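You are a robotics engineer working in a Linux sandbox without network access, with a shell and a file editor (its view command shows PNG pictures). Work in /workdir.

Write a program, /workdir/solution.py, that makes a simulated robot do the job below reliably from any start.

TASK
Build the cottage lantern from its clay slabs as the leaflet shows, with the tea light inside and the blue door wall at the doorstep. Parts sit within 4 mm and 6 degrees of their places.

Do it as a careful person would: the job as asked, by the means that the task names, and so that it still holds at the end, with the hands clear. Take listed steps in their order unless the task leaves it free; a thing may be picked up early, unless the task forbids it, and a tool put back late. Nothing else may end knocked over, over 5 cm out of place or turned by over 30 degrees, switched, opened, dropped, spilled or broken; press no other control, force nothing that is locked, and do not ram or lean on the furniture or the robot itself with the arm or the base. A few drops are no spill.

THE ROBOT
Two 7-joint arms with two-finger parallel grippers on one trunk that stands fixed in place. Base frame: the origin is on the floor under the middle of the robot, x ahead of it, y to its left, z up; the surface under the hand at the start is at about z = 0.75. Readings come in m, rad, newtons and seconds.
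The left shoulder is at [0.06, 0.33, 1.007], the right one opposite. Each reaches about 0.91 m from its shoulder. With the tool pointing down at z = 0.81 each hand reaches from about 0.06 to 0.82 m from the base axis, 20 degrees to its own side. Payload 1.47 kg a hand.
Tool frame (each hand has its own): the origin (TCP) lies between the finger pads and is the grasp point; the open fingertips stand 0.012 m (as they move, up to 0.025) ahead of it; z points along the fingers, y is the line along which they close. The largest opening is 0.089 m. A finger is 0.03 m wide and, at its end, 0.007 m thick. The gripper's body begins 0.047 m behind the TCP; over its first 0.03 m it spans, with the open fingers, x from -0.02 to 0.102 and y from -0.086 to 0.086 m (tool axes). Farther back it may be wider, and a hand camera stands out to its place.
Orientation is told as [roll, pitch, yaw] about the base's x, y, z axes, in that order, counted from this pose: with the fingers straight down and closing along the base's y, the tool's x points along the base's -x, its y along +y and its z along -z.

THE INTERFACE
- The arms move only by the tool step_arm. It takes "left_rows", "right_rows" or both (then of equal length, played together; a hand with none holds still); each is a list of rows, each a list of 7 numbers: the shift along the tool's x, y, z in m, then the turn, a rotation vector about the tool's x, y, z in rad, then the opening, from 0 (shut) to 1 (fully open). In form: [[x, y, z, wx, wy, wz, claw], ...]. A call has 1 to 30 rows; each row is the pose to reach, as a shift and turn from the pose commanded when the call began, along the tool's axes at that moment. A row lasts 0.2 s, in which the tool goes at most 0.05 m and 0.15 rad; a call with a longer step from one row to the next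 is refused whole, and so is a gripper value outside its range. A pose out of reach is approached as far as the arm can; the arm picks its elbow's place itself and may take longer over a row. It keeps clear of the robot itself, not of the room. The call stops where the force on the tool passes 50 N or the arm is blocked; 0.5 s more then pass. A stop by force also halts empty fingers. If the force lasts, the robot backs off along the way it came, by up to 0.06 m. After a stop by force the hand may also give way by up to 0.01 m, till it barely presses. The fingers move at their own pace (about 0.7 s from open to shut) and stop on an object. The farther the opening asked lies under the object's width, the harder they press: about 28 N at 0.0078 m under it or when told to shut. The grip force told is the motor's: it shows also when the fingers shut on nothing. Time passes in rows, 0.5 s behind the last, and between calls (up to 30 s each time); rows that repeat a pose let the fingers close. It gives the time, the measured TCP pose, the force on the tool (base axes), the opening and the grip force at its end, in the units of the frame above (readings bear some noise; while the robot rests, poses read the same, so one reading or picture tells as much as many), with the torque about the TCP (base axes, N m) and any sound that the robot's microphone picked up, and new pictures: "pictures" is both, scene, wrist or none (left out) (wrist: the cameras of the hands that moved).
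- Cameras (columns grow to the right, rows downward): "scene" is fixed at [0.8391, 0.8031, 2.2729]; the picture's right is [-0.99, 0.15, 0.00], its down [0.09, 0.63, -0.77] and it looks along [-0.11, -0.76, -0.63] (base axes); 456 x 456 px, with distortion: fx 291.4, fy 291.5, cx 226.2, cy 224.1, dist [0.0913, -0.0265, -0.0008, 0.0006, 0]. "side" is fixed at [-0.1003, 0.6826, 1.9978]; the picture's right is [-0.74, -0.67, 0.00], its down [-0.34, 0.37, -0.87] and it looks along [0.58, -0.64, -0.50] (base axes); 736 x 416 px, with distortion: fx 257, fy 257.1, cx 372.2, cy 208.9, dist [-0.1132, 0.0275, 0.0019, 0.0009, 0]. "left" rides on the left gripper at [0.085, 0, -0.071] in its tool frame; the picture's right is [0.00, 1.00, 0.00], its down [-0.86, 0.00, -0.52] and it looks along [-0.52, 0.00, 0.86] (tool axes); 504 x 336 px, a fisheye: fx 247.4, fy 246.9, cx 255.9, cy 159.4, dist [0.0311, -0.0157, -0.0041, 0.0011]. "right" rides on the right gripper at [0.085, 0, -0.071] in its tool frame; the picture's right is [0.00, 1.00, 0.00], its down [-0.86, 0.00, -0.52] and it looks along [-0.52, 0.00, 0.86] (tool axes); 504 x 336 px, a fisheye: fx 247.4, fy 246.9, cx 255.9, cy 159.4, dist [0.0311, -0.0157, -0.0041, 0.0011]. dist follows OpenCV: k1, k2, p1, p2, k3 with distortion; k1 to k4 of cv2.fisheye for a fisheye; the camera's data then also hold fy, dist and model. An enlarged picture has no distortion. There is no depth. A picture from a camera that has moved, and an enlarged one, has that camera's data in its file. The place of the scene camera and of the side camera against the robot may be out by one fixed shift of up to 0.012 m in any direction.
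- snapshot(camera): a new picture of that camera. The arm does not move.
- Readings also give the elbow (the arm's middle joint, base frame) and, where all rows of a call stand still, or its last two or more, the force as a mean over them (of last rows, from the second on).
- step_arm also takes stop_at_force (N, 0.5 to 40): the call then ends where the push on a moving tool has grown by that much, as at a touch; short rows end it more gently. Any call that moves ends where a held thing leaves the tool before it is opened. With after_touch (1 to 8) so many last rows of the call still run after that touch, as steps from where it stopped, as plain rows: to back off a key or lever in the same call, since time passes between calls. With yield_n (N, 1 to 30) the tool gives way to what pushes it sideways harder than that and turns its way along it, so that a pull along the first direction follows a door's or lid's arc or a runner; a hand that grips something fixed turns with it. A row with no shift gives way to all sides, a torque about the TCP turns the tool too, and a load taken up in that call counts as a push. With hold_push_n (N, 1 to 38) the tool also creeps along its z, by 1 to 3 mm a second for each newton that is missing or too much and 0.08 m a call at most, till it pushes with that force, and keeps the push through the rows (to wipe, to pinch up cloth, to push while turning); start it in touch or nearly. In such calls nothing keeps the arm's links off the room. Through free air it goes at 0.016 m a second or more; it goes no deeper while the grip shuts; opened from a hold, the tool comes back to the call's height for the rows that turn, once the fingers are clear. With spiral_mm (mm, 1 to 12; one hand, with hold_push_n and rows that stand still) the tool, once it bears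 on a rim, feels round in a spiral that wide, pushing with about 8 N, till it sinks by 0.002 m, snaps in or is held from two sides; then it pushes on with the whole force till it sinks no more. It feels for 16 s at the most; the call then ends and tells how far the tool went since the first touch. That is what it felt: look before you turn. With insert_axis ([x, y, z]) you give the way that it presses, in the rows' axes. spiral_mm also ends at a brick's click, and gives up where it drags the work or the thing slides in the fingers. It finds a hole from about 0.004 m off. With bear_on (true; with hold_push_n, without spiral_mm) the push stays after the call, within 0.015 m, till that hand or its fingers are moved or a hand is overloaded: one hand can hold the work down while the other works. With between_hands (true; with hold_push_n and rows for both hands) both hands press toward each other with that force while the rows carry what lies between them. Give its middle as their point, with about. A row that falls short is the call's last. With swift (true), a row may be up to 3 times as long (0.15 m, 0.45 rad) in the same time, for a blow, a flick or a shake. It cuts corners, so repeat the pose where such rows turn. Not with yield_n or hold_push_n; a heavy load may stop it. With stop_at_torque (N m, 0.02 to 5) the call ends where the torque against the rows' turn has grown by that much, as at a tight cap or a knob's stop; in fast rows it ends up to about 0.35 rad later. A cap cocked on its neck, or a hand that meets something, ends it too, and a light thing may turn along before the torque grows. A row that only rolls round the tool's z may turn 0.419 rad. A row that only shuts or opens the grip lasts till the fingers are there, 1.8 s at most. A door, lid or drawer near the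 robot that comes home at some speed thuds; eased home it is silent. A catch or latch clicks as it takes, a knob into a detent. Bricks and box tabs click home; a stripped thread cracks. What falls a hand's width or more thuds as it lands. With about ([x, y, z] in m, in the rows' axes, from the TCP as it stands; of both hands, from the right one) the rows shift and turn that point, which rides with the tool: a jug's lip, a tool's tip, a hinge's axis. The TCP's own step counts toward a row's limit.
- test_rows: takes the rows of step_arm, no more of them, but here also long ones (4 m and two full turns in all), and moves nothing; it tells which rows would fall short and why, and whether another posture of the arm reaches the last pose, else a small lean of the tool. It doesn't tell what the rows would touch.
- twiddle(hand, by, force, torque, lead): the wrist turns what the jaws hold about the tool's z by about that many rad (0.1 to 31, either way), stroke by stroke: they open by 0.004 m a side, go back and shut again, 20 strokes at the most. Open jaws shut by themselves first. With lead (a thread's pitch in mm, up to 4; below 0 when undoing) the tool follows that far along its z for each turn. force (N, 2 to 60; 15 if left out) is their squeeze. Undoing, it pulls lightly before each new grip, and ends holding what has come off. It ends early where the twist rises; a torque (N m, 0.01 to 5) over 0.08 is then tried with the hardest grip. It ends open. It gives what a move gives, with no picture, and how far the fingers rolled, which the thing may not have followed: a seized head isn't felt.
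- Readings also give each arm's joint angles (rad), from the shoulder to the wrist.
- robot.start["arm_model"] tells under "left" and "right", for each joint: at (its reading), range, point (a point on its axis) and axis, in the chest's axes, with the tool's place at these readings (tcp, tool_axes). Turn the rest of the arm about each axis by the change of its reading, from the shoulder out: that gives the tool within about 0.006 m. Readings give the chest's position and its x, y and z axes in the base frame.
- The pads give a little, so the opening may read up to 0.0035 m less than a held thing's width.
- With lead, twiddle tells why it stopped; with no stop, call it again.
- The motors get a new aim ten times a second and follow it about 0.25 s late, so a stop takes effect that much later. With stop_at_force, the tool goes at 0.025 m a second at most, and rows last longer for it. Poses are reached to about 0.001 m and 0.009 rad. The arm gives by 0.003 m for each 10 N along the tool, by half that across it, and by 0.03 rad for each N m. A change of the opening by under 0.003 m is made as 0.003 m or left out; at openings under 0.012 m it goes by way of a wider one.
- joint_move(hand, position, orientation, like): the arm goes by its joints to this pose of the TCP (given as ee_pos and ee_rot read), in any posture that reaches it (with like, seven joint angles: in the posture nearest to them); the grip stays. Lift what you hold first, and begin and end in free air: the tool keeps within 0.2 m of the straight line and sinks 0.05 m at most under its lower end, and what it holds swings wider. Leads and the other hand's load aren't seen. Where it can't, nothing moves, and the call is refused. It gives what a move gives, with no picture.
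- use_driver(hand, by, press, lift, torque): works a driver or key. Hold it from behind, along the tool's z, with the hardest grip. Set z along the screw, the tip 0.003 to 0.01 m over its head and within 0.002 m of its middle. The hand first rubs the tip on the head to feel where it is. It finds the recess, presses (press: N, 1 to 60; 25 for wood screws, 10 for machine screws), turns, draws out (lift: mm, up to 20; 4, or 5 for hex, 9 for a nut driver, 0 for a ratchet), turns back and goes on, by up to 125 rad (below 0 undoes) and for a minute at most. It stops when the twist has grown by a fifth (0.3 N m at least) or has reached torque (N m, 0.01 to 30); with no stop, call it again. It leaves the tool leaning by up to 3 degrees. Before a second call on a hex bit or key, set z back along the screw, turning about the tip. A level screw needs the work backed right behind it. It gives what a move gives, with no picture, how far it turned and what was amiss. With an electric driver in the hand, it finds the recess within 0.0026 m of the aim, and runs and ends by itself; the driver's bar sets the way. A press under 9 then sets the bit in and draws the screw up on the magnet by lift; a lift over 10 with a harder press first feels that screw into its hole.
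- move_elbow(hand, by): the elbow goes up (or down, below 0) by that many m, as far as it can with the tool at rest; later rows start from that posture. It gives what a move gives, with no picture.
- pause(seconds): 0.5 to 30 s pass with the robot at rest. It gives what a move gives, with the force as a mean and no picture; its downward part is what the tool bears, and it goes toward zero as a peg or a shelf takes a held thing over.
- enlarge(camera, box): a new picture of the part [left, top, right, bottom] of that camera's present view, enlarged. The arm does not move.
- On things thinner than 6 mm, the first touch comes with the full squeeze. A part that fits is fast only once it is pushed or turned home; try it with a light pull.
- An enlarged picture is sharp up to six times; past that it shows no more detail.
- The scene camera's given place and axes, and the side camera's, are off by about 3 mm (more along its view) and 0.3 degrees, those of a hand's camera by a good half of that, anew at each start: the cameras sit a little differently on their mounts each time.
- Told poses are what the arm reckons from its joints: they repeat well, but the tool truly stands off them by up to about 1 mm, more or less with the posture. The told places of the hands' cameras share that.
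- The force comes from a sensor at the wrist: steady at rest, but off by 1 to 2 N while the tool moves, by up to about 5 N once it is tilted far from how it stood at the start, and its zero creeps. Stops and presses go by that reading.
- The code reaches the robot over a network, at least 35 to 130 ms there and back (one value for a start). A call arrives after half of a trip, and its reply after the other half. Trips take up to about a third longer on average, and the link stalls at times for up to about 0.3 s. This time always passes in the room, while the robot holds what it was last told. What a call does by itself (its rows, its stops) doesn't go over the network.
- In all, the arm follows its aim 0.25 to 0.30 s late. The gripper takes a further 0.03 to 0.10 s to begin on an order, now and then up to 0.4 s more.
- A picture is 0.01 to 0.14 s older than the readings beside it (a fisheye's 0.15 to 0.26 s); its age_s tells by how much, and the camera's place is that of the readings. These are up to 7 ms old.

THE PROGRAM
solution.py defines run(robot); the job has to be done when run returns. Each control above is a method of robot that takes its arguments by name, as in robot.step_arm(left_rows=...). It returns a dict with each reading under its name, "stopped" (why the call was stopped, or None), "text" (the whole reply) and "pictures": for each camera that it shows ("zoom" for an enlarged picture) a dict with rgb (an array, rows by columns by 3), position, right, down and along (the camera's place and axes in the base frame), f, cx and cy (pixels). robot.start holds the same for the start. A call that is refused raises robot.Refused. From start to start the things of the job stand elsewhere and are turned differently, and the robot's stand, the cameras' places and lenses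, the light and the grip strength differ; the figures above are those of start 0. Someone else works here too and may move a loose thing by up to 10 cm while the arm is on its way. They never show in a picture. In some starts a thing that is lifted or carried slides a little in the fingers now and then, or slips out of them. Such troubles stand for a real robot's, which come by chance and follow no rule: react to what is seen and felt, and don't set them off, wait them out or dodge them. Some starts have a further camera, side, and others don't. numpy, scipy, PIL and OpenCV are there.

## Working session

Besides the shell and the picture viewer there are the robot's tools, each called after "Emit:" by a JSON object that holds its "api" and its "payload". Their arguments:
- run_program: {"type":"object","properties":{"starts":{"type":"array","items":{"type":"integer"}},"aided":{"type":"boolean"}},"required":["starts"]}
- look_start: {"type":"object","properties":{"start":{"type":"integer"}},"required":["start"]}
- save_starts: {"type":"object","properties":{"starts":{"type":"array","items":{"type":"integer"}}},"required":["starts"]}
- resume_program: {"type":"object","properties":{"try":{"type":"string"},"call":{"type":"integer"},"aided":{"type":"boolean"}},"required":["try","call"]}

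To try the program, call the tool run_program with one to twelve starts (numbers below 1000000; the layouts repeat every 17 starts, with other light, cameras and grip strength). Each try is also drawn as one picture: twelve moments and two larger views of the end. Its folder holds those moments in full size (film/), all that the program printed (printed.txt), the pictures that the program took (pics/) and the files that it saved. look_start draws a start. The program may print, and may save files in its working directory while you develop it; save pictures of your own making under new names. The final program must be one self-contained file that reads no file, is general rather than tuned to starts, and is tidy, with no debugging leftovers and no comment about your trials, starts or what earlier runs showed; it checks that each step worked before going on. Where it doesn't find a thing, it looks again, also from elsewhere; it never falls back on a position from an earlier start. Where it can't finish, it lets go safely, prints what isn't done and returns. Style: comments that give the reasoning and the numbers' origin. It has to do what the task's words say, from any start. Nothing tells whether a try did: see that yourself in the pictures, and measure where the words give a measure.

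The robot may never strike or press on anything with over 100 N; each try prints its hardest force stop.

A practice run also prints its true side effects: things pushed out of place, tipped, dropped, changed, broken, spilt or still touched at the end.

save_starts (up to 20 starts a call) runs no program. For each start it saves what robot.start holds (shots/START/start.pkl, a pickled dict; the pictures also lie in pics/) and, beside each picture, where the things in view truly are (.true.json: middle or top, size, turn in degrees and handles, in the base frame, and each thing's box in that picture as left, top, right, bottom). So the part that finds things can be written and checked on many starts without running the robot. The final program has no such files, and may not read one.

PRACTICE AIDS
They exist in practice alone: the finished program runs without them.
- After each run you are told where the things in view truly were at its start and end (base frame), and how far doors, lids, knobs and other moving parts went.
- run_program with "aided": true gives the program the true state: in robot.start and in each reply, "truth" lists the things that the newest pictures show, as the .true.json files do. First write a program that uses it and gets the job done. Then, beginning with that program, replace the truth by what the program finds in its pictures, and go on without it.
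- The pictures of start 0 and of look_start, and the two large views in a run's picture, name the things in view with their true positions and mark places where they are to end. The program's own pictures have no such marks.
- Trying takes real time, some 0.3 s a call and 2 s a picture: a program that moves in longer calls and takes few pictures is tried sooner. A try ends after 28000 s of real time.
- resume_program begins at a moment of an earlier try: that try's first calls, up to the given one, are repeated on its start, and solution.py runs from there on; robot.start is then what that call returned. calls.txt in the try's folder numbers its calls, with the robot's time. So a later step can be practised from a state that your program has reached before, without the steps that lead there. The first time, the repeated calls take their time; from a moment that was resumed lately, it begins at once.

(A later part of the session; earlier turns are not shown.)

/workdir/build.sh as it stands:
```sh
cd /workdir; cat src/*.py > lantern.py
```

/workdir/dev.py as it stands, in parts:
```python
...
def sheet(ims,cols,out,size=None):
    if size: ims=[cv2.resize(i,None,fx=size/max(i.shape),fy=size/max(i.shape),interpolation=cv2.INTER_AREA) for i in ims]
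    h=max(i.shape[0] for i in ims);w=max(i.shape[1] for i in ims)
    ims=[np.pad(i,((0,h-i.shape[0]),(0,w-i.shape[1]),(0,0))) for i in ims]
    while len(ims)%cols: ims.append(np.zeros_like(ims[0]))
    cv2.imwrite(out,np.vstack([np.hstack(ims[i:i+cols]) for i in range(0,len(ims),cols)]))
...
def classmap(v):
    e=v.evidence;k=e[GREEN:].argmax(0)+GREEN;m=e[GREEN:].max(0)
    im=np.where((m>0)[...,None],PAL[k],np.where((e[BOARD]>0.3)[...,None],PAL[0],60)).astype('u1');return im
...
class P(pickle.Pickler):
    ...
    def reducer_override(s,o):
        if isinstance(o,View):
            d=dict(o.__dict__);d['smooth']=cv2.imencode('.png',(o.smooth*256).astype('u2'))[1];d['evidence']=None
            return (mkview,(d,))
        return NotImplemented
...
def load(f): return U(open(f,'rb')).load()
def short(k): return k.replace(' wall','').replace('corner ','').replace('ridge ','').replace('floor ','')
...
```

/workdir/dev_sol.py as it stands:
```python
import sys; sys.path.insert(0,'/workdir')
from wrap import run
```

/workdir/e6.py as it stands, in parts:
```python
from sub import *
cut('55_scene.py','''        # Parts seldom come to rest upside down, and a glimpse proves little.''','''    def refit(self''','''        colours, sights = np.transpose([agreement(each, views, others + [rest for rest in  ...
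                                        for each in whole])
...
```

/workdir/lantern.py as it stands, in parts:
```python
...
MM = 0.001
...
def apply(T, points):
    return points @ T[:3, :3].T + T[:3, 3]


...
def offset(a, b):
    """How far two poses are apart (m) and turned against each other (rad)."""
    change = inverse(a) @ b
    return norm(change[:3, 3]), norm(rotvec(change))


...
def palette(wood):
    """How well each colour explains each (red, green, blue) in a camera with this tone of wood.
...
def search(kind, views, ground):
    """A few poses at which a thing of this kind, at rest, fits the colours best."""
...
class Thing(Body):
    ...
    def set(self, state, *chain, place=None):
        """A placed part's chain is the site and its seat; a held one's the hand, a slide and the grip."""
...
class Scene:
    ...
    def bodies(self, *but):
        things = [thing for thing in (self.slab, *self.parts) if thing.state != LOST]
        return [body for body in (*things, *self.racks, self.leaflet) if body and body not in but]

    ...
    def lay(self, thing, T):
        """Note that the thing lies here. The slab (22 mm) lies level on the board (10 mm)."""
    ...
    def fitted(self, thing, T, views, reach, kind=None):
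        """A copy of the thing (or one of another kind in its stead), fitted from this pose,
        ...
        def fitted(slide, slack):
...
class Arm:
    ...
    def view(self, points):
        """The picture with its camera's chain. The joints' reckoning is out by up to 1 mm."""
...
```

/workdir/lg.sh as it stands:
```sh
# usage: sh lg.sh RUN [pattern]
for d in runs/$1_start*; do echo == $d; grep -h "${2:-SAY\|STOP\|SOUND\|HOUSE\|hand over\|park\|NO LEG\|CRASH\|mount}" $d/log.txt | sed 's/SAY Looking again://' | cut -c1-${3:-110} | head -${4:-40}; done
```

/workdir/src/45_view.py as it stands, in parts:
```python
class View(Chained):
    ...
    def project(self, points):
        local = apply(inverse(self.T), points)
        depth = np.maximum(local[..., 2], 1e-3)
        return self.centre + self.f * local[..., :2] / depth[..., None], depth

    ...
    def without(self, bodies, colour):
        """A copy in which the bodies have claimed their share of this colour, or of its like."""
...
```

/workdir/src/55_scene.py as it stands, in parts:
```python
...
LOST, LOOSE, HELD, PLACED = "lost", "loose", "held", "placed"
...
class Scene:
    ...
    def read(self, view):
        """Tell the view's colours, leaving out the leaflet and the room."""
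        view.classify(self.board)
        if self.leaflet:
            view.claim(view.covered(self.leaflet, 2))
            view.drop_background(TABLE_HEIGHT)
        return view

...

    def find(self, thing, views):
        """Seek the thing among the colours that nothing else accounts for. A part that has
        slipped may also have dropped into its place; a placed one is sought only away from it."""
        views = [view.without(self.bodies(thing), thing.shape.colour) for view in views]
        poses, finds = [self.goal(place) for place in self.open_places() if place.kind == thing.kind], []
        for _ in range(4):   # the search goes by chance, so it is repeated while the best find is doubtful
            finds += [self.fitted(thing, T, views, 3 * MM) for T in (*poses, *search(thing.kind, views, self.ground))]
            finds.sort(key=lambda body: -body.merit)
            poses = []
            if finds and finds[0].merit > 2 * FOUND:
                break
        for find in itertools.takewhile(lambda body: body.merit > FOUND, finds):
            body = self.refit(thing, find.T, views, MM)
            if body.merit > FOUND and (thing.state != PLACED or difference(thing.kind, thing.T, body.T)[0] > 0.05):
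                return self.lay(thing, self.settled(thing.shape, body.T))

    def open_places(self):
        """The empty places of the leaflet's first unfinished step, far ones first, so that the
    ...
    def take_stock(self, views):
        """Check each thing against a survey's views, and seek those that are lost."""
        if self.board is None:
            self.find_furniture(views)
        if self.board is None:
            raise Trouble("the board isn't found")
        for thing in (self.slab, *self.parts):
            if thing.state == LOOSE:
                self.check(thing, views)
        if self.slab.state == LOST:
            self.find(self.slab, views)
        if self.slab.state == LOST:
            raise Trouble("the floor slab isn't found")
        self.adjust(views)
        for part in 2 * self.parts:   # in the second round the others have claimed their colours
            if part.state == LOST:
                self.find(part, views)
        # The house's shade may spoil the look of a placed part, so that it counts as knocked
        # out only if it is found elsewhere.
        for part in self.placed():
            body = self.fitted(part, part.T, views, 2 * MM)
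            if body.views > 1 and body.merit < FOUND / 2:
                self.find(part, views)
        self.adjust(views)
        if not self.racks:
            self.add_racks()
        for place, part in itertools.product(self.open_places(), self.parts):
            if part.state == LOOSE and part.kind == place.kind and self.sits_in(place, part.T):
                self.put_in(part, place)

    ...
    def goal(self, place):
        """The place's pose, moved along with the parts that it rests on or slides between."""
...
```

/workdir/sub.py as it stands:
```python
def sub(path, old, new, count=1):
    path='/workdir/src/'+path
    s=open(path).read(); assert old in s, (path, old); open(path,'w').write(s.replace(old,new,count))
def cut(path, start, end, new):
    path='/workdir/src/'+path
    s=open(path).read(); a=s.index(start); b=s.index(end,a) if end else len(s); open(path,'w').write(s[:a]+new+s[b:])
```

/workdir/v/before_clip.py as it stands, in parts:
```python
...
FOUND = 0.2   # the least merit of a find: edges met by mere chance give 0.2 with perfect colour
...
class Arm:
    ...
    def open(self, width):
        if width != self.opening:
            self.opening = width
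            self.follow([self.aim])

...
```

```bash
cd /workdir; python3 - <<'E'
from sub import *
sub('55_scene.py','    def find(self, thing, views):','    def find(self, thing, views, least=FOUND):')
sub('55_scene.py','lambda body: body.merit > FOUND, finds','lambda body: body.merit > least, finds')
sub('55_scene.py','if body.merit > FOUND and (thing.state != PLACED','if body.merit > least and (thing.state != PLACED')
sub('55_scene.py','''        for part in 2 * self.parts:   # in the second round the others have claimed their colours
            if part.state == LOST:
                self.find(part, views)
''','''        # In the second round the others have claimed their colours, so that a weaker find will do.
        for least, part in itertools.product((FOUND, 0.85 * FOUND), self.parts):
            if part.state == LOST:
                self.find(part, views, least)
''')
s=open('dev.py').read()
s=s.replace("d['evidence']=None","d['evidence']=d['burnt']=None");open('dev.py','w').write(s)
E
sh build.sh; cat fault.txt force.txt; cp dev_sol.py solution.py
export OMP_NUM_THREADS=1; GAIN=5.5 python3 t42.py '026' | sed 's/ [a-z ]*:0\.[0-9]*([^)]*)//g'
```

```text
0

026_start10205 5.52 5.49 tea light:DIFF4/10 short grey:LOST
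026_start11906 5.49 5.49 post:DIFF1/90 tea light:DIFF4/10 chimney pot:DIFF1/180
026_start1700 5.49 5.58 crested roof:DIFF5/6 tea light:DIFF3/7
026_start3401 5.49 5.49
026_start5102 5.49 5.49 tea light:DIFF4/9 chimney pot:DIFF3/15
026_start6803 5.52 5.52 crested roof:DIFF3/1 chimney pot:DIFF4/13
026_start8504 5.52 5.52 short grey:LOST short grey:LOST
```

Emit:
{"api": "run_program", "payload": {"starts": [21,89,65,84], "aided": true}}

```text
start 21: the program ran to its end; ended at 701 s after 386 calls; force stops 0; side effects: none; picture: runs/031_start21/film.png
truly, at the start (base frame, m): green floor slab middle [0.632, 0.006, 0.773], turned -91.0 degrees; battery tea light middle [0.487, -0.161, 0.778], turned -15.0 degrees; brown corner post middle [0.762, 0.135, 0.806], turned 41.0 degrees; brown corner post middle [0.557, -0.398, 0.796], turned -12.0 degrees; brown corner post middle [0.486, -0.321, 0.806], turned 78.0 degrees; brown corner post middle [0.489, -0.007, 0.806], turned -179.0 degrees; door wall middle [0.6, 0.225, 0.779], turned -90.0 degrees; long grey wall middle [0.53, 0.225, 0.779], turned -90.0 degrees; short grey wall middle [0.53, 0.355, 0.779], turned -90.0 degrees; short grey wall middle [0.6, 0.355, 0.779], turned -90.0 degrees; window wall middle [0.67, 0.225, 0.779], turned -90.0 degrees; window wall middle [0.74, 0.225, 0.779], turned -90.0 degrees; gable wall middle [0.67, 0.355, 0.795], turned -90.0 degrees; gable wall middle [0.74, 0.355, 0.795], turned -90.0 degrees; ridge beam middle [0.487, 0.126, 0.778], turned -98.0 degrees; crested roof piece middle [0.72, -0.13, 0.795], turned -90.0 degrees
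truly, at the end (base frame, m): green floor slab middle [0.632, 0.006, 0.773], turned -91.0 degrees; battery tea light middle [0.632, 0.006, 0.796], turned 8.0 degrees; brown corner post middle [0.59, -0.055, 0.812], turned 179.0 degrees; brown corner post middle [0.674, -0.057, 0.812], turned -91.0 degrees; brown corner post middle [0.591, 0.069, 0.812], turned 89.0 degrees; brown corner post middle [0.675, 0.068, 0.812], turned -1.0 degrees; door wall middle [0.59, 0.007, 0.801], turned 89.0 degrees; long grey wall middle [0.675, 0.005, 0.801], turned -91.0 degrees; short grey wall middle [0.633, 0.068, 0.801], turned -1.0 degrees; short grey wall middle [0.632, -0.056, 0.801], turned 179.0 degrees; window wall middle [0.675, 0.005, 0.839], turned -91.0 degrees; window wall middle [0.59, 0.006, 0.839], turned -91.0 degrees; gable wall middle [0.633, 0.068, 0.855], turned -1.0 degrees; gable wall middle [0.632, -0.056, 0.855], turned 179.0 degrees; ridge beam middle [0.633, 0.006, 0.891], turned 89.0 degrees; crested roof piece middle [0.632, -0.049, 0.887], turned -91.0 degrees
[386] The lantern is built.
calls 386 sim 700 real 498

start 89: the program ran to its end; ended at 848 s after 449 calls; force stops 0; side effects: none; picture: runs/031_start89/film.png
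truly, at the start (base frame, m): green floor slab middle [0.632, 0.006, 0.773], turned -91.0 degrees; battery tea light middle [0.487, -0.161, 0.778], turned -15.0 degrees; brown corner post middle [0.762, 0.135, 0.806], turned 41.0 degrees; brown corner post middle [0.557, -0.398, 0.796], turned -12.0 degrees; brown corner post middle [0.486, -0.321, 0.806], turned 78.0 degrees; brown corner post middle [0.489, -0.007, 0.806], turned -179.0 degrees; door wall middle [0.6, 0.225, 0.779], turned -90.0 degrees; long grey wall middle [0.53, 0.225, 0.779], turned -90.0 degrees; short grey wall middle [0.53, 0.355, 0.779], turned -90.0 degrees; short grey wall middle [0.6, 0.355, 0.779], turned -90.0 degrees; window wall middle [0.67, 0.225, 0.779], turned -90.0 degrees; window wall middle [0.74, 0.225, 0.779], turned -90.0 degrees; gable wall middle [0.67, 0.355, 0.795], turned -90.0 degrees; gable wall middle [0.74, 0.355, 0.795], turned -90.0 degrees; ridge beam middle [0.487, 0.126, 0.778], turned -98.0 degrees; crested roof piece middle [0.72, -0.13, 0.795], turned -90.0 degrees
truly, at the end (base frame, m): green floor slab middle [0.632, 0.006, 0.773], turned -91.0 degrees; battery tea light middle [0.632, 0.006, 0.796], turned 48.0 degrees; brown corner post middle [0.589, -0.055, 0.812], turned 179.0 degrees; brown corner post middle [0.673, -0.056, 0.812], turned -91.0 degrees; brown corner post middle [0.591, 0.069, 0.812], turned 90.0 degrees; brown corner post middle [0.675, 0.067, 0.812], turned -1.0 degrees; door wall middle [0.591, 0.006, 0.801], turned -91.0 degrees; long grey wall middle [0.674, 0.006, 0.801], turned 90.0 degrees; short grey wall middle [0.633, 0.068, 0.801], turned -1.0 degrees; short grey wall middle [0.632, -0.056, 0.801], turned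 -1.0 degrees; window wall middle [0.675, 0.006, 0.839], turned -91.0 degrees; window wall middle [0.591, 0.007, 0.839], turned -91.0 degrees; gable wall middle [0.634, 0.068, 0.855], turned -1.0 degrees; gable wall middle [0.632, -0.056, 0.855], turned 179.0 degrees; ridge beam middle [0.633, 0.007, 0.891], turned 89.0 degrees; crested roof piece middle [0.633, -0.049, 0.887], turned -91.0 degrees
[121] Looking again: the corner post has slipped out of the fingers
[149] Looking again: the corner post has slipped out of the fingers
[449] The lantern is built.
calls 449 sim 848 real 582

start 65: the program ran to its end; ended at 800 s after 453 calls; force stops 0; side effects: none; picture: runs/031_start65/film.png
truly, at the start (base frame, m): green floor slab middle [0.622, -0.074, 0.773], turned -90.0 degrees; battery tea light middle [0.419, -0.249, 0.778], turned -105.0 degrees; brown corner post middle [0.423, 0.054, 0.806], turned -64.0 degrees; brown corner post middle [0.775, -0.359, 0.796], turned 108.0 degrees; brown corner post middle [0.524, -0.463, 0.806], turned -131.0 degrees; brown corner post middle [0.452, -0.438, 0.806], turned 156.0 degrees; door wall middle [0.538, 0.122, 0.779], turned -90.0 degrees; long grey wall middle [0.468, 0.122, 0.779], turned -90.0 degrees; short grey wall middle [0.469, 0.252, 0.779], turned -90.0 degrees; short grey wall middle [0.539, 0.252, 0.779], turned -90.0 degrees; window wall middle [0.608, 0.121, 0.779], turned -90.0 degrees; window wall middle [0.678, 0.121, 0.779], turned -90.0 degrees; gable wall middle [0.609, 0.251, 0.795], turned -90.0 degrees; gable wall middle [0.679, 0.251, 0.795], turned -90.0 degrees; ridge beam middle [0.472, -0.073, 0.778], turned -90.0 degrees; crested roof piece middle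 [0.656, -0.234, 0.795], turned -90.0 degrees
truly, at the end (base frame, m): green floor slab middle [0.622, -0.074, 0.773], turned -90.0 degrees; battery tea light middle [0.622, -0.074, 0.796], turned -90.0 degrees; brown corner post middle [0.664, -0.136, 0.812], turned -90.0 degrees; brown corner post middle [0.58, -0.136, 0.812], turned 180.0 degrees; brown corner post middle [0.58, -0.012, 0.812], turned 89.0 degrees; brown corner post middle [0.665, -0.012, 0.812], turned 0.0 degrees; door wall middle [0.58, -0.073, 0.801], turned 90.0 degrees; long grey wall middle [0.664, -0.074, 0.801], turned -91.0 degrees; short grey wall middle [0.623, -0.012, 0.801], turned 180.0 degrees; short grey wall middle [0.622, -0.136, 0.801], turned 0.0 degrees; window wall middle [0.664, -0.074, 0.839], turned -91.0 degrees; window wall middle [0.58, -0.074, 0.839], turned -90.0 degrees; gable wall middle [0.624, -0.012, 0.855], turned 0.0 degrees; gable wall middle [0.622, -0.136, 0.855], turned 0.0 degrees; ridge beam middle [0.623, -0.074, 0.891], turned -91.0 degrees; crested roof piece middle [0.623, -0.13, 0.887], turned -91.0 degrees
[135] Looking again: the long grey wall has slipped out of the fingers
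[354] Looking again: the fingers didn't close on the crested roof
[453] The lantern is built.
calls 453 sim 800 real 566

start 84: the program ran to its end; ended at 727 s after 403 calls; force stops 0; side effects: none; picture: runs/031_start84/film.png
truly, at the start (base frame, m): green floor slab middle [0.505, 0.02, 0.773], turned 2.0 degrees; battery tea light middle [0.31, -0.083, 0.773], turned -161.0 degrees; brown corner post middle [0.338, 0.043, 0.806], turned 2.0 degrees; brown corner post middle [0.431, -0.253, 0.806], turned -83.0 degrees; brown corner post middle [0.581, -0.1, 0.806], turned -96.0 degrees; brown corner post middle [0.507, -0.455, 0.762], turned -178.0 degrees; door wall middle [0.441, 0.199, 0.779], turned -89.0 degrees; long grey wall middle [0.371, 0.198, 0.779], turned -89.0 degrees; short grey wall middle [0.369, 0.328, 0.779], turned -89.0 degrees; short grey wall middle [0.439, 0.329, 0.779], turned -89.0 degrees; window wall middle [0.511, 0.2, 0.779], turned -89.0 degrees; window wall middle [0.581, 0.201, 0.779], turned -89.0 degrees; gable wall middle [0.509, 0.33, 0.795], turned -89.0 degrees; gable wall middle [0.579, 0.331, 0.795], turned -89.0 degrees; ridge beam middle [0.378, 0.003, 0.778], turned -89.0 degrees; crested roof piece middle [0.364, -0.297, 0.795], turned 9.0 degrees
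truly, at the end (base frame, m): green floor slab middle [0.505, 0.02, 0.773], turned 2.0 degrees; battery tea light middle [0.505, 0.02, 0.796], turned 77.0 degrees; brown corner post middle [0.568, -0.021, 0.812], turned -88.0 degrees; brown corner post middle [0.566, 0.063, 0.812], turned 1.0 degrees; brown corner post middle [0.445, -0.024, 0.812], turned -178.0 degrees; brown corner post middle [0.442, 0.06, 0.812], turned -178.0 degrees; door wall middle [0.506, -0.022, 0.801], turned -179.0 degrees; long grey wall middle [0.505, 0.061, 0.801], turned 1.0 degrees; short grey wall middle [0.567, 0.021, 0.801], turned -89.0 degrees; short grey wall middle [0.443, 0.017, 0.801], turned 92.0 degrees; window wall middle [0.506, -0.023, 0.839], turned -178.0 degrees; window wall middle [0.505, 0.062, 0.839], turned -178.0 degrees; gable wall middle [0.567, 0.021, 0.855], turned -89.0 degrees; gable wall middle [0.443, 0.019, 0.855], turned -88.0 degrees; ridge beam middle [0.506, 0.02, 0.891], turned -179.0 degrees; crested roof piece middle [0.56, 0.021, 0.887], turned 1.0 degrees
[403] The lantern is built.
calls 403 sim 727 real 514
```

```bash
cd /workdir; for s in 21 89 65 84; do echo "== $s"; grep -h "stock\|SAY\|BLOCKED\|SLID\|HOUSE\|CRASH\|SOUND" runs/031_start$s/log.txt | cut -c1-170; grep -h "refit" runs/031_start$s/log.txt | sed 's/.* s\([0-9.]*\) c\([-0-9.]*\).*/\1 \2/' | awk '{v=$1*sqrt(($2+.6)/1.6); print v}' | sort -n | head -3 | tr '\n' ' '; grep -h " line h" runs/031_start$s/log.txt | sed 's/.* h\([0-9.]*\) .*/\1/' | sort -n | head -3 | tr '\n' ' '; echo; done; cat fin.py | head -20; python3 fin.py 031_start21 031_start89 031_start65 031_start84
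```

```text
== 21
[22] stock med 1.2 beam:err1/5d chimney roof@[ 746 -332  796]t4 crested roof@[ 719 -219  795]t0 chimney pot@[ 574 -303  772]t0
[344]   SLID chimney roof [ 0.5  0.  -0.4] -0.1
[385] stock med 1.0 chimney roof@[631   6 893]t2 crested roof@[632  63 886]t0 chimney pot@[632   6 933]t0
[386] SAY The lantern is built.
0.503488 0.576684 0.652177 0.61 0.61 0.62 
== 89
[22] stock med 1.1 beam:err1/6d chimney roof@[ 746 -332  797]t4 crested roof@[ 719 -219  796]t0 short grey:LOST chimney pot@[ 574 -303  773]t0
[121] SAY Looking again: the corner post has slipped out of the fingers
[140] stock med 1.6 beam:err2/7d chimney roof@[ 746 -332  798]t4 crested roof@[ 719 -219  796]t0 short grey:LOST chimney pot@[ 574 -303  773]t0
[149] SOUND ['heard: thud']
[149] SAY Looking again: the corner post has slipped out of the fingers
[167] stock med 1.5 chimney roof@[ 747 -332  798]t4 crested roof@[ 720 -219  796]t0 chimney pot@[ 574 -303  773]t0
[179]   SLID post [-0.5 -0.2  9.3] -0.4
[181]   SLID post [-0.9  0.1  9.1] 1.0
[261]   SLID door [-0.4 -0.   6.8] -0.3
[350]   SLID beam [-0.4  0.2  2.7] 1.2
[368]   SLID crested roof [ 0.1 -0.1  0. ] 0.3
[370]   SLID crested roof [-0.5 -0.1  0.6] 0.2
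[385]   SLID crested roof [-0.6  0.1  0.2] 0.6
[387]   SLID crested roof [ 0.  0. -0.] 0.0
[403]   SLID chimney roof [-1.4  0.1  4.7] 0.2
[448] stock med 1.2 chimney roof@[632   7 892]t1 crested roof@[633  62 886]t1 chimney pot@[632   7 934]t0
[449] SAY The lantern is built.
0.546552 0.621739 0.657317 0.61 0.61 0.62 
== 65
[22] stock med 0.8 chimney roof@[ 704 -494  791]t0 crested roof@[ 654 -325  795]t0 chimney pot@[ 556 -218  772]t0
[70]   SLID post [-0.6  0.1  1.1] 0.3
[73]   lower post 1 nudge [0. 0.] to [-0.  -0.3 14.2] BLOCKED
[76]   lower post 1 nudge [0. 0.] to [ 0.2 -0.1 14.8] BLOCKED
[79]   lower post 1 nudge [-0.  -1.2] to [ 0.3 -0.8 15.2] BLOCKED
[82]   lower post 1 nudge [0.  1.2] to [ 0.2  0.6 15.3] BLOCKED
[84]   SLID post [-0.1  0.1  1.4] -0.1
[85]   lower post 1 nudge [ 1.2 -0. ] to [ 1.1 -0.3 15.2] BLOCKED
[104]   SLID post [-1.   0.2  1.3] 0.4
[135] SAY Looking again: the long grey wall has slipped out of the fingers
[154] stock med 0.8 chimney roof@[ 704 -494  791]t0 crested roof@[ 655 -325  795]t0 chimney pot@[ 556 -218  771]t0
[168]   SLID long grey [0.4 0.4 3.8] -2.1
[354] SAY Looking again: the fingers didn't close on the crested roof
[373] stock med 1.3 chimney roof@[ 705 -494  790]t0 crested roof@[624 -20 886]t0 chimney pot@[ 557 -218  771]t0
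[385]   SLID crested roof [1.  0.2 2.8] 0.2
[409]   lower chimney roof 4 nudge [0. 0.] to [0.7 0.5 7.4] BLOCKED
[452] stock med 1.4 chimney roof@[622 -74 891]t0 crested roof@[623 -21 885]t1 chimney pot@[622 -74 932]t0
[453] SAY The lantern is built.
0.682276 0.73303 0.73303 0.56 0.58 0.60 
== 84
[22] stock med 1.5 chimney roof@[ 608 -410  795]t4 crested roof@[ 559 -275  794]t0 chimney pot@[ 400 -392  771]t2
[56]   lower post 1 nudge [0. 0.] to [ 0.6 -0.5 14.9] BLOCKED
[91]   SLID post [-0.6  0.   2.3] 0.5
[182]   lower long grey 1 nudge [0. 0.] to [-0.4  0.2 73.2] BLOCKED
[402] stock med 1.3 chimney roof@[504  20 891]t0 crested roof@[450  18 885]t0 chimney pot@[504  20 932]t0
[403] SAY The lantern is built.
0.495449 0.565243 0.694939 0.61 0.61 0.62 
"""for each run: the check picture after the pot, and the middle of a last survey picture"""
from dev import *
ims=[]
for r in sys.argv[1:]:
    F=sorted(glob.glob(f'runs/{r}/pics/*zoom.png'),key=lambda f:int(os.path.basename(f).split('_')[0]))
    for f in (F[-4],):
        im=cv2.imread(f);im=cv2.resize(im,None,fx=330/max(im.shape),fy=330/max(im.shape),interpolation=cv2.INTER_AREA);cv2.putText(im,r,(3,14),0,.5,(255,255,0),1);ims.append(im)
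sheet(ims,4,'v/a.png')
```

View /workdir/v/a.png

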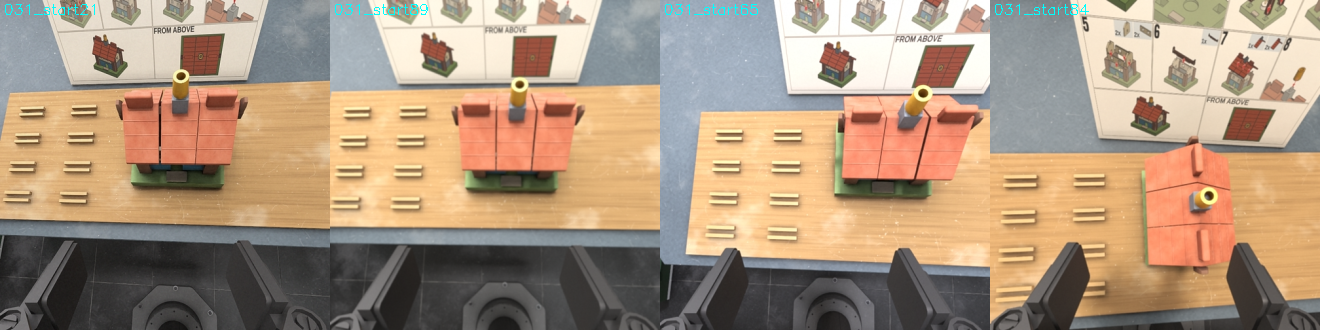

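```bash
cd /workdir; sed -n '/^34[5-9] \|^35[0-5] /p' runs/031_start65/mycalls.txt | cut -c1-170; grep -A8 "^\[34[0-9]\]" runs/031_start65/log.txt | sed -n '1,14p' | cut -c1-150; cat > t55.py <<'E'
from dev import *
sc0,views=load(sys.argv[1]);sc=load(sys.argv[2])
for v in views: sc.read(v)
ims=[];I=[p for p in sc.parts if p.kind=='short grey wall']
for p in I:
    b=sc.fitted(p,p.T,views,MM);print(apply(p.T,p.shape.middle),f'{b.merit:.2f} c{b.colour:.2f} s{b.support:.2f} v{b.views:.1f}')
m=np.mean([apply(p.T,p.shape.middle) for p in I],0)
for v in views:
    u=v.project(m)[0].astype(int)
    if (u>0).all() and (u<v.size).all():
        c=lambda im:cv2.resize(np.pad(im,((60,60),(60,60),(0,0)))[u[1]:u[1]+120,u[0]:u[0]+120],None,fx=3,fy=3,interpolation=cv2.INTER_NEAREST)
        ims.append(np.vstack([c(v.smooth[...,::-1].astype('u1')),c(classmap(v))]))
sheet(ims,6,'v/a.png')
for k in range(3):
    p=I[k%2];T=p.T;p.set(LOST);vs=[v.without(sc.bodies(),GREY) for v in views]
    print([(apply(b.T,b.shape.middle).round(2).tolist(),round(float(b.merit),2)) for T_ in search(p.kind,vs,sc.ground) for b in [sc.fitted(p,T_,vs,3*MM)]]);sc.lay(p,T)
E
python3 t55.py runs/031_start89/022stock.pkl runs/031_start89/167scene.pkl
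```

```text
346 617.4 step_arm r (2, [0.0, 0.0, 0.0], 26) [623.8 -20.5 993.8] F [-0.5  0.   0.4] w 25.5 
347 619.5 joint_move r  [ 655.5 -233.6  961.2] F [-0.4  0.   1. ] w 25.5 
348 621.7 step_arm r (4, [-0.0, -0.0, 60.0], 26) [ 655.7 -234.7  901.3] F [-0.6 -0.1  0.8] w 25.5 
350 622.9 step_arm r (2, [-1.2, -0.0, 15.0], 26) [ 655.9 -235.7  886.6] F [-0.2 -0.2  0.7] w 25.5 
351 626.1 step_arm r (13, [-0.0, 0.0, 45.0], 26) [ 655.3 -235.7  841.7] F [-0.3  0.   0.8] w 25.5 
352 627.3 step_arm r (2, [0.0, 0.0, 0.0], 0) [ 655.3 -235.7  841.7] F [-0.2  0.1  0.5] w 0.0 
353 628.8 step_arm r (2, [0.0, 0.0, 0.0], 26) [ 655.3 -235.7  841.7] F [-0.5  0.   0.4] w 26.0 
354 631.0 step_arm r (8, [0.0, -0.0, -60.0], 26) [ 655.7 -236.   901.8] F [-0.4 -0.4  0.6] w 26.0 
355 632.4 step_arm r (2, [0.0, 0.0, 0.0], 89) [ 655.6 -235.9  901.6] F [-0.5 -0.5  0.5] w 88.7 
[341]   line h0.70 1.1 -0.3d s0.66/520 held 0.2 -0.1 0.1d s0.70
[342]   lower crested roof 1 nudge [0. 0.] to [0.7 0.3 1.5] 
[345]   line h0.66 1.1 -0.0d s0.64/643 cres:0.7/1.6 long:0.3/0.1 wind:0.5/0.1 post:0.5/0.2 post:0.4/0.0
[345]   check crested roof s0.69/724 placed [  31.3 -213.1  -91.4]
[345] crested roof take:r c0.5 t0 w10 at [ 655. -235.  841.] 0s
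[349]   refit s0.74 c0.97 moved 1.3 0.3d [ 0.6  1.8 -0. ]
[354] SAY Looking again: the fingers didn't close on the crested roof
[373] stock med 1.3 chimney roof@[ 705 -494  790]t0 crested roof@[624 -20 886]t0 chimney pot@[ 557 -218  771]t0
[373] crested roof take:r c0.5 t0 w10 at [ 624. -303.  841.] 0s
[377]   refit s0.74 c0.97 moved 1.3 0.3d [0.9 2.3 0.1]
[381] crested roof place:r c0.2 t0 w10 at [ 622. -130.  932.] 0s
[385]   SLID crested roof [1.  0.2 2.8] 0.2
[385]   line h0.62 1.0 -0.5d s0.56/344 held 0.1 -0.2 -0.1d s0.72
[387]   line h0.61 0.8 -0.0d s0.60/304 held 0.3 -0.2 -0.1d s0.70
[0.53 0.36 0.78] 0.35 c0.51 s0.66 v2.3
[0.6  0.36 0.78] 0.30 c0.40 s0.65 v2.1
[([0.9, -0.52, 0.79], 0.06), ([0.91, -0.52, 0.78], 0.07), ([0.88, -0.52, 0.79], 0.03), ([0.87, -0.53, 0.79], 0.09), ([0.83, -0.53, 0.78], 0.06), ([0.53, 0.36, 0.78], 0.34)]
[([0.82, -0.52, 0.78], 0.01), ([0.82, -0.52, 0.79], 0.08), ([0.84, -0.52, 0.78], 0.01), ([0.92, -0.51, 0.79], 0.02), ([0.89, -0.52, 0.78], 0.04), ([0.91, -0.53, 0.78], 0.06)]
[([0.85, -0.53, 0.79], 0.08), ([0.91, -0.52, 0.79], 0.04), ([0.84, -0.52, 0.78], 0.04), ([0.88, -0.53, 0.78], 0.05), ([0.9, -0.53, 0.78], 0.05), ([0.53, 0.36, 0.78], 0.34)]
```

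View /workdir/v/a.png

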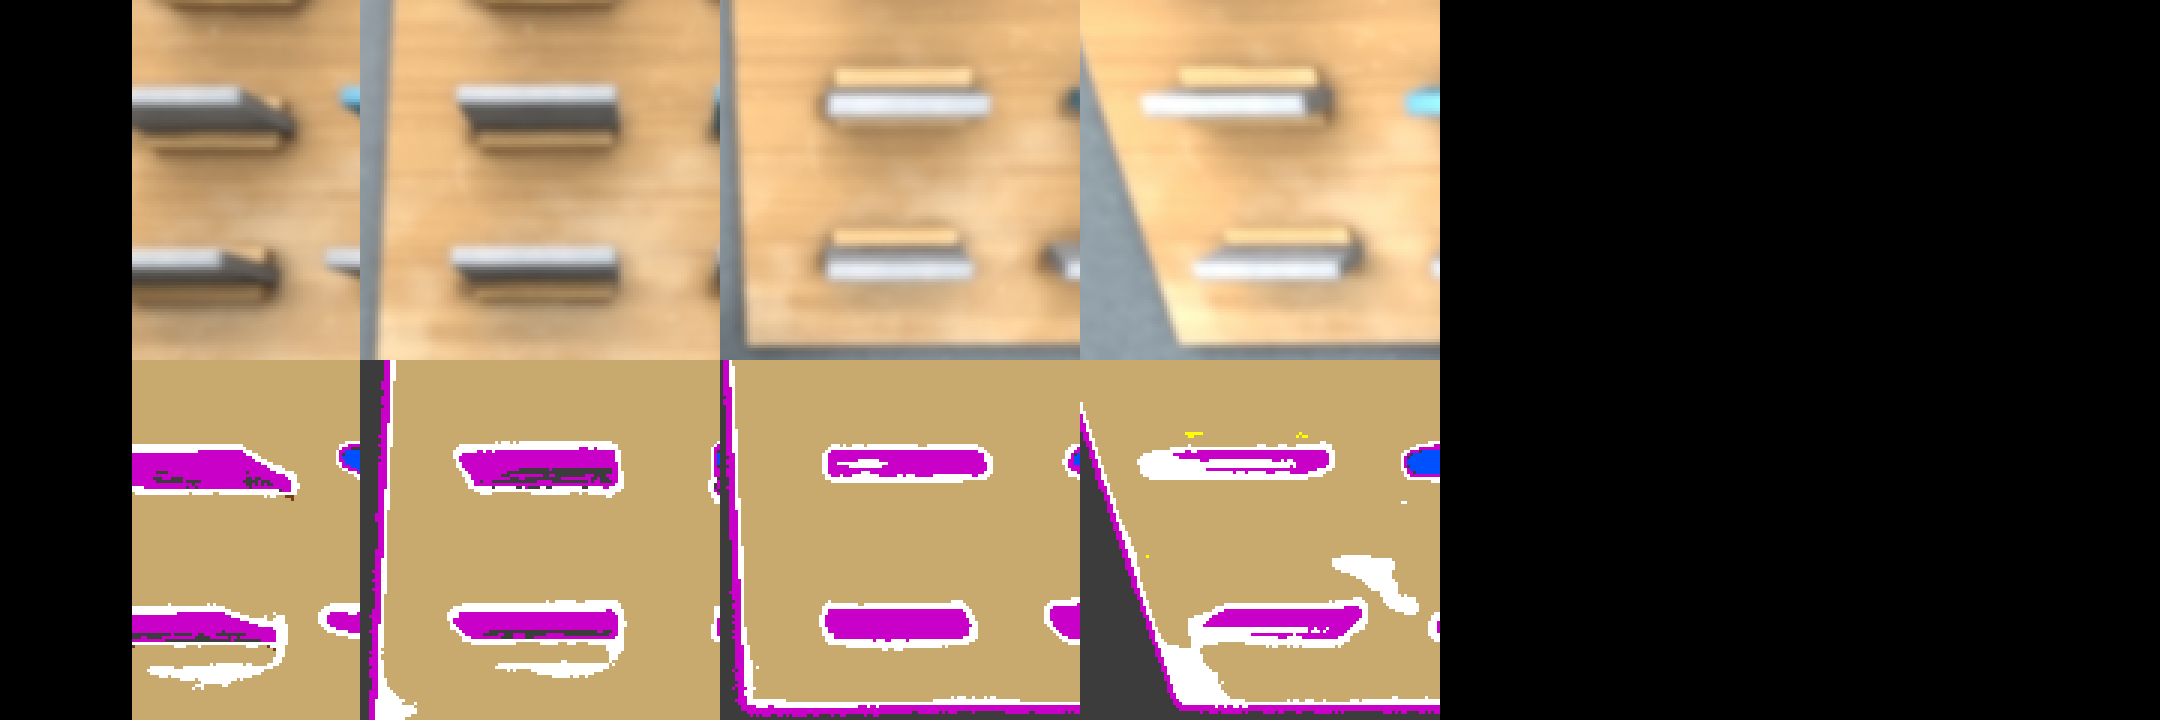

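```bash
cd /workdir; python3 - <<'E'
from sub import *
cut('55_scene.py','        poses, finds = [self.goal','        for find in itertools.takewhile','''        finds = [self.fitted(thing, self.goal(place), views, 3 * MM)
                 for place in self.open_places() if place.kind == thing.kind]
        # The search goes by chance, and a pale stain on the table may draw all of it. So while the
        # best find is doubtful it is repeated, without the spots that have proved plainly false.
        rest = views
        for _ in range(5):
            new = [self.fitted(thing, T, views, 3 * MM) for T in search(thing.kind, rest, self.ground)]
            finds = sorted(finds + new, key=lambda body: -body.merit)
            if not new or finds[0].merit > 2 * FOUND:
                break
            false = [body for body in new if body.merit < FOUND / 2
                     and (finds[0].merit < least or offset(body.T, finds[0].T)[0] > 0.1)]
            rest = [view.without(false, thing.shape.colour) for view in rest]
''')
E
sh build.sh; cat > t56.py <<'E'
from dev import *
for f in sys.argv[1:]:
  for k in range(3):
    sc,views=load(f);t=time.time()
    for v in views: sc.read(v)
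    sc.take_stock(views);print(f,[short(p.kind) for p in sc.parts if p.state==LOST],round(time.time()-t),flush=True)
E
export OMP_NUM_THREADS=1; python3 t56.py runs/031_start89/022stock.pkl & python3 t56.py runs/031_start89/140stock.pkl; wait; GAIN=5.5 python3 t42.py '026' | sed 's/ [a-z ]*:0\.[0-9]*([^)]*)//g'
```

```text
runs/031_start89/140stock.pkl [] 12
runs/031_start89/140stock.pkl [] 9
runs/031_start89/140stock.pkl [] 9
runs/031_start89/022stock.pkl [] 36
runs/031_start89/022stock.pkl [] 32
runs/031_start89/022stock.pkl [] 33
026_start10205 5.52 5.49 tea light:DIFF4/9
026_start11906 5.49 5.49 post:DIFF1/90 tea light:DIFF4/9 chimney pot:DIFF1/180
026_start1700 5.49 5.58 crested roof:DIFF5/6 tea light:DIFF3/7
026_start3401 5.49 5.49
026_start5102 5.49 5.49 tea light:DIFF4/10 chimney pot:DIFF3/15
026_start6803 5.52 5.52
026_start8504 5.52 5.52 tea light:DIFF3/7
```

```bash
cd /workdir; export OMP_NUM_THREADS=1; awk 'length>118{print FILENAME": "FNR": "length}' lantern.py; python3 -m pyflakes lantern.py 2>&1 | head; sed -n '/pictures and colours/,/^def sample/p;/def classify/,/def drop_back/p;/^def agreement/,/^# ---/p;/    def fitted(self, thing/,/def open_places/p' lantern.py; python3 t42.py '02[0-6]' | grep ':'
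```

```text
< truncated: earlier output is in /tmp/bash_jobs.1000/41d43938fb16/stdout >
ore and its merit. The slab is fitted with what stands on it, and as
        that hides more and more of it, each has a say in the merit by the edges that it shows."""
        riders = self.placed() if thing is self.slab else []
        others, middle = self.bodies(thing, *riders), shift(apply(T, thing.shape.middle))
        link = Link(middle, [5, 5, 1, .2, .2, 3] if thing is self.slab else [5, 5, 1.5, 3, 3, 5])
        body = Body(SHAPES[kind or thing.kind], link, inverse(middle) @ T)
        whole = [body, *[Body(part.shape, *body.chain, part.chain[1].T) for part in riders]]
        fit(whole, views, others, reach)
        colours, sights = np.transpose([agreement(each, views, others + [rest for rest in whole if rest is not each])
                                        for each in whole])
        body.colour, body.views = colours[0], sights.max()
        # A glimpse proves little, parts seldom come to rest upside down, and none is sunk in the table.
        body.weight = body.views / (body.views + 0.1 * len(views))
        body.weight *= 0.8 if body.T[2, 2] < -0.3 and thing.kind != "corner post" else 1
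        body.weight *= 0.5 if apply(body.T, body.shape.hull)[:, 2].min() < self.board.T[2, 3] - 4 * MM else 1
        merits = np.sqrt(np.maximum(colours, 0)) * [each.support for each in whole]
        body.merit = body.weight * np.average(merits, weights=[each.seen + 1e-9 for each in whole])
        return body

    def refit(self, thing, T, views, reach=3 * MM):
        """Fit the thing near this pose, then see which way round it is: the way that accounts
        for the most edges, if it beats the present one by 8 mm of them. The slab keeps its way
        round once walls may hide its doorstep."""
        body = self.fitted(thing, T, views, reach)
        built_on = thing is self.slab and any("wall" in part.kind for part in self.placed())
        if built_on and thing.state != LOST:
            return body
        ways = [body, *[self.fitted(thing, body.T @ same, views, MM) for same in lookalikes(thing.kind)]]
        scores = [way.seen * (way.support - 0.5 * body.support) * way.weight for way in ways]
        scores[0] += 8 * MM
        body = ways[np.argmax(scores)]
        if thing.kind in RIVALS and thing.state != PLACED:
            if self.fitted(thing, body.T, views, MM, RIVALS[thing.kind]).merit > 1.05 * body.merit:
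                body.merit = body.support = 0
        return body

    def find(self, thing, views, least=FOUND):
        """Seek the thing among the colours that nothing else accounts for. A part that has
        slipped may also have dropped into its place; a placed one is sought only away from it."""
        views = [view.without(self.bodies(thing), thing.shape.colour) for view in views]
        finds = [self.fitted(thing, self.goal(place), views, 3 * MM)
                 for place in self.open_places() if place.kind == thing.kind]
        # The search goes by chance, and a pale stain on the table may draw all of it. So while the
        # best find is doubtful it is repeated, without the spots that have proved plainly false.
        rest = views
        for _ in range(5):
            new = [self.fitted(thing, T, views, 3 * MM) for T in search(thing.kind, rest, self.ground)]
            finds = sorted(finds + new, key=lambda body: -body.merit)
            if not new or finds[0].merit > 2 * FOUND:
                break
            false = [body for body in new if body.merit < FOUND / 2
                     and (finds[0].merit < least or offset(body.T, finds[0].T)[0] > 0.1)]
            rest = [view.without(false, thing.shape.colour) for view in rest]
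        for find in itertools.takewhile(lambda body: body.merit > least, finds):
            body = self.refit(thing, find.T, views, MM)
            if body.merit > least and (thing.state != PLACED or difference(thing.kind, thing.T, body.T)[0] > 0.05):
                return self.lay(thing, self.settled(thing.shape, body.T))

    def open_places(self):
Still running in the background as job /tmp/bash_jobs.1000/41d43938fb16 (pid 9999).
```

```bash
cd /workdir; head -5 /tmp/bash_jobs.1000/41d43938fb16/stdout; sed -n '/    def open_places/,$p' /tmp/bash_jobs.1000/41d43938fb16/stdout; sed -n '/pictures and colours/,/^def sample/p;/def classify/,/def drop_back/p' lantern.py
```

```text
python3.13: No module named pyflakes
# ------------------------------------------------------------------ pictures and colours

FAINT = 0.05   # a step in tone (log brightness over two pixels) that is only just an edge

    def open_places(self):
020_start1 5.10 5.04 beam:DIFF4/44
020_start10 4.95 5.10 post:DIFF0/90
020_start8 4.98 5.25 post:DIFF5/29 chimney pot:DIFF0/180
021_start15 5.10 5.16 chimney pot:DIFF0/180
023_start25 4.98 5.04 post:DIFF1/90 post:0.25(c0.8 s0.4 v2.5)
025_start1010 5.07 5.25 beam:DIFF3/8
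# ------------------------------------------------------------------ pictures and colours

FAINT = 0.05   # a step in tone (log brightness over two pixels) that is only just an edge

# Each material's tone in light and in shade, as pictures of it show it, less the wooden board's.
# Taking the board as the zero removes a camera's colour cast. A tone is (log red/green,
# log green/blue, log brightness). The last number widens the spread for colours that have no
# near neighbour.
TONES = [
    (BOARD, (.00, .00, .15), (.02, .04, -.70), 1.2), (BOARD, (-.05, -.09, .15), (0, 0, 0), 1),
    (TABLE, (-.29, -.39, .10), (-.30, -.38, -.80), 1), (DARK, (-.20, -.30, -1.1), (-.20, -.30, -2.5), 2),
    (GREEN, (-.35, .00, .25), (-.28, .17, -1.1), 2.5), (BLUE, (-.64, -.50, .20), (-.59, -.43, -1.0), 3),
    (BROWN, (.06, -.16, -.10), (.08, -.09, -1.4), 1.8), (RED, (.24, -.08, .12), (.40, -.03, -1.0), 2),
    (YELLOW, (-.18, .14, .25), (.18, .80, -1.3), 3),
    (CREAM, (-.22, -.37, .60), (-.12, -.20, .10), 1.2), (CREAM, (-.13, -.22, .10), (-.06, -.13, -.45), 1.2),
    (GREY, (-.25, -.40, .30), (-.24, -.38, -.40), 1.1), (GREY, (-.21, -.34, -.10), (-.15, -.28, -.60), 1.2),
    # In the house's shade the light comes from the green slab.
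    (GREY, (-.28, -.34, -.55), (-.31, -.23, -1.3), 1.4), (CREAM, (-.17, -.18, -.10), (-.30, -.13, -.75), 1.4),
]
TONE_SPREAD = np.float32([0.02, 0.035, 0.15])   # the scatter over one evenly lit face
TO_TONE = np.float32([[1, 0, 1 / 3], [-1, 1, 1 / 3], [0, -1, 1 / 3]])   # from the logs of red, green, blue
GRAIN = np.float32(8)   # added to each channel, it keeps the grain of black parts from counting
BURNT = 249             # a channel that reads this much may be any brighter in truth
STEP = 3                # channel values that are this near share an entry in a palette


def tones(rgb):
    return np.log(rgb + GRAIN) @ TO_TONE


def wood_tone(views):
    """The board's tone in one camera, as it would be if it didn't burn out: the one with which
    both board and table get the most pixels. The table is darker, and still shows the cast then."""
    pixels = np.vstack([view.smooth[::16, ::16].reshape(-1, 3) for view in views])
    found = tones(np.minimum(pixels[pixels[:, 2] < BURNT], BURNT))   # white could be anything
    wood = np.array([0.23, 0.36, 5.13])   # light wood: red 214, green 168, blue 115
    steps = np.array(list(itertools.product(range(-3, 4), repeat=3))) * TONE_SPREAD
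    for stride in ([2, 1.5, 1], 0.6, 0.2):
        woods, score = wood + stride * steps, 1
        for ground in ((0, 0, 0), (-.295, -.405, -.15)):
            shown = np.minimum((woods + ground) @ np.linalg.inv(TO_TONE), np.log(BURNT + GRAIN)) @ TO_TONE
            score *= np.exp(-0.5 * norm((found - shown[:, None]) / TONE_SPREAD) ** 2).sum(1)
        wood = woods[score.argmax()]
    return tuple(wood)


@lru_cache(2)
def palette(wood):
    """How well each colour explains each (red, green, blue) in a camera with this tone of wood.
    A channel's last entry sums up all the values that burn out, to three times the limit."""
    levels = np.float32(np.r_[STEP / 2:BURNT:STEP, np.geomspace(BURNT + 1, 3 * BURNT, 45)])
    rgb = np.stack(np.meshgrid(levels, levels, levels, indexing="ij"), -1)
    tone, burnt = (tones(rgb) - np.float32(wood)) / TONE_SPREAD, (rgb > BURNT).any(-1)
    chance = np.zeros((len(COLOURS), *burnt.shape), np.float32)
    for colour, *ends, wide in TONES:
        lit, shaded = np.float32(ends) / TONE_SPREAD
        way = shaded - lit
        off = tone - lit - np.clip((tone - lit) @ way / (way @ way), 0, 1)[..., None] * way
        # A bell with long tails, so that an odd pixel still goes to the nearest colour.
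        near = (1 + np.einsum("...k,...k", off, off) / (8 * wide ** 2)) ** -5 / wide
        # What burns out loses its hue, and is told by its brightness alone. That calls for a
        # sharper limit: hardly one pixel in twenty is brighter than its material's tone in light.
        near *= np.exp(-5 * np.maximum(tone[..., 2] - lit[2] + 0.3, 0) * burnt)
        chance[colour] = np.maximum(chance[colour], near)
    for axis in (1, 2, 3):
        chance = np.add.reduceat(chance, np.arange(BURNT // STEP + 1), axis)
    return chance


def sample(image, pixels):
    def classify(self, board):
        """Set evidence[colour]: +1 where a pixel has that colour, -1 where it shows the ground,
        and a little under 0 where it shows another part, which might stand in front."""
        red, green, blue = (np.minimum(self.smooth, BURNT) // STEP).astype(int).transpose(2, 0, 1)
        chance = np.ascontiguousarray(palette(tuple(self.wood))[:, red, green, blue])
        chance[BOARD] *= 3   # most of a picture is ground, so it wins where there is doubt
        chance[TABLE] *= 3 if board is None else np.where(self.covered(board), 0, 3)
        chance /= chance.sum(0) + 0.002
        parts = chance[GREEN:].sum(0)
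        self.evidence = 1.3 * chance - 0.3 - 0.7 * (1 - parts)
        self.evidence[BOARD] = 2 * chance[BOARD] - 1 + parts - chance[GREY]
        self.evidence[GREY] += 0.9 * chance[TABLE]   # grey clay may pass for the table
        self.burnt = self.smooth.max(2) >= BURNT
        for hider in self.hiders:
            mask = self.covered(hider, 3)
            self.evidence[:, mask] = self.burnt[mask] = 0

    def drop_background(self, height):
```

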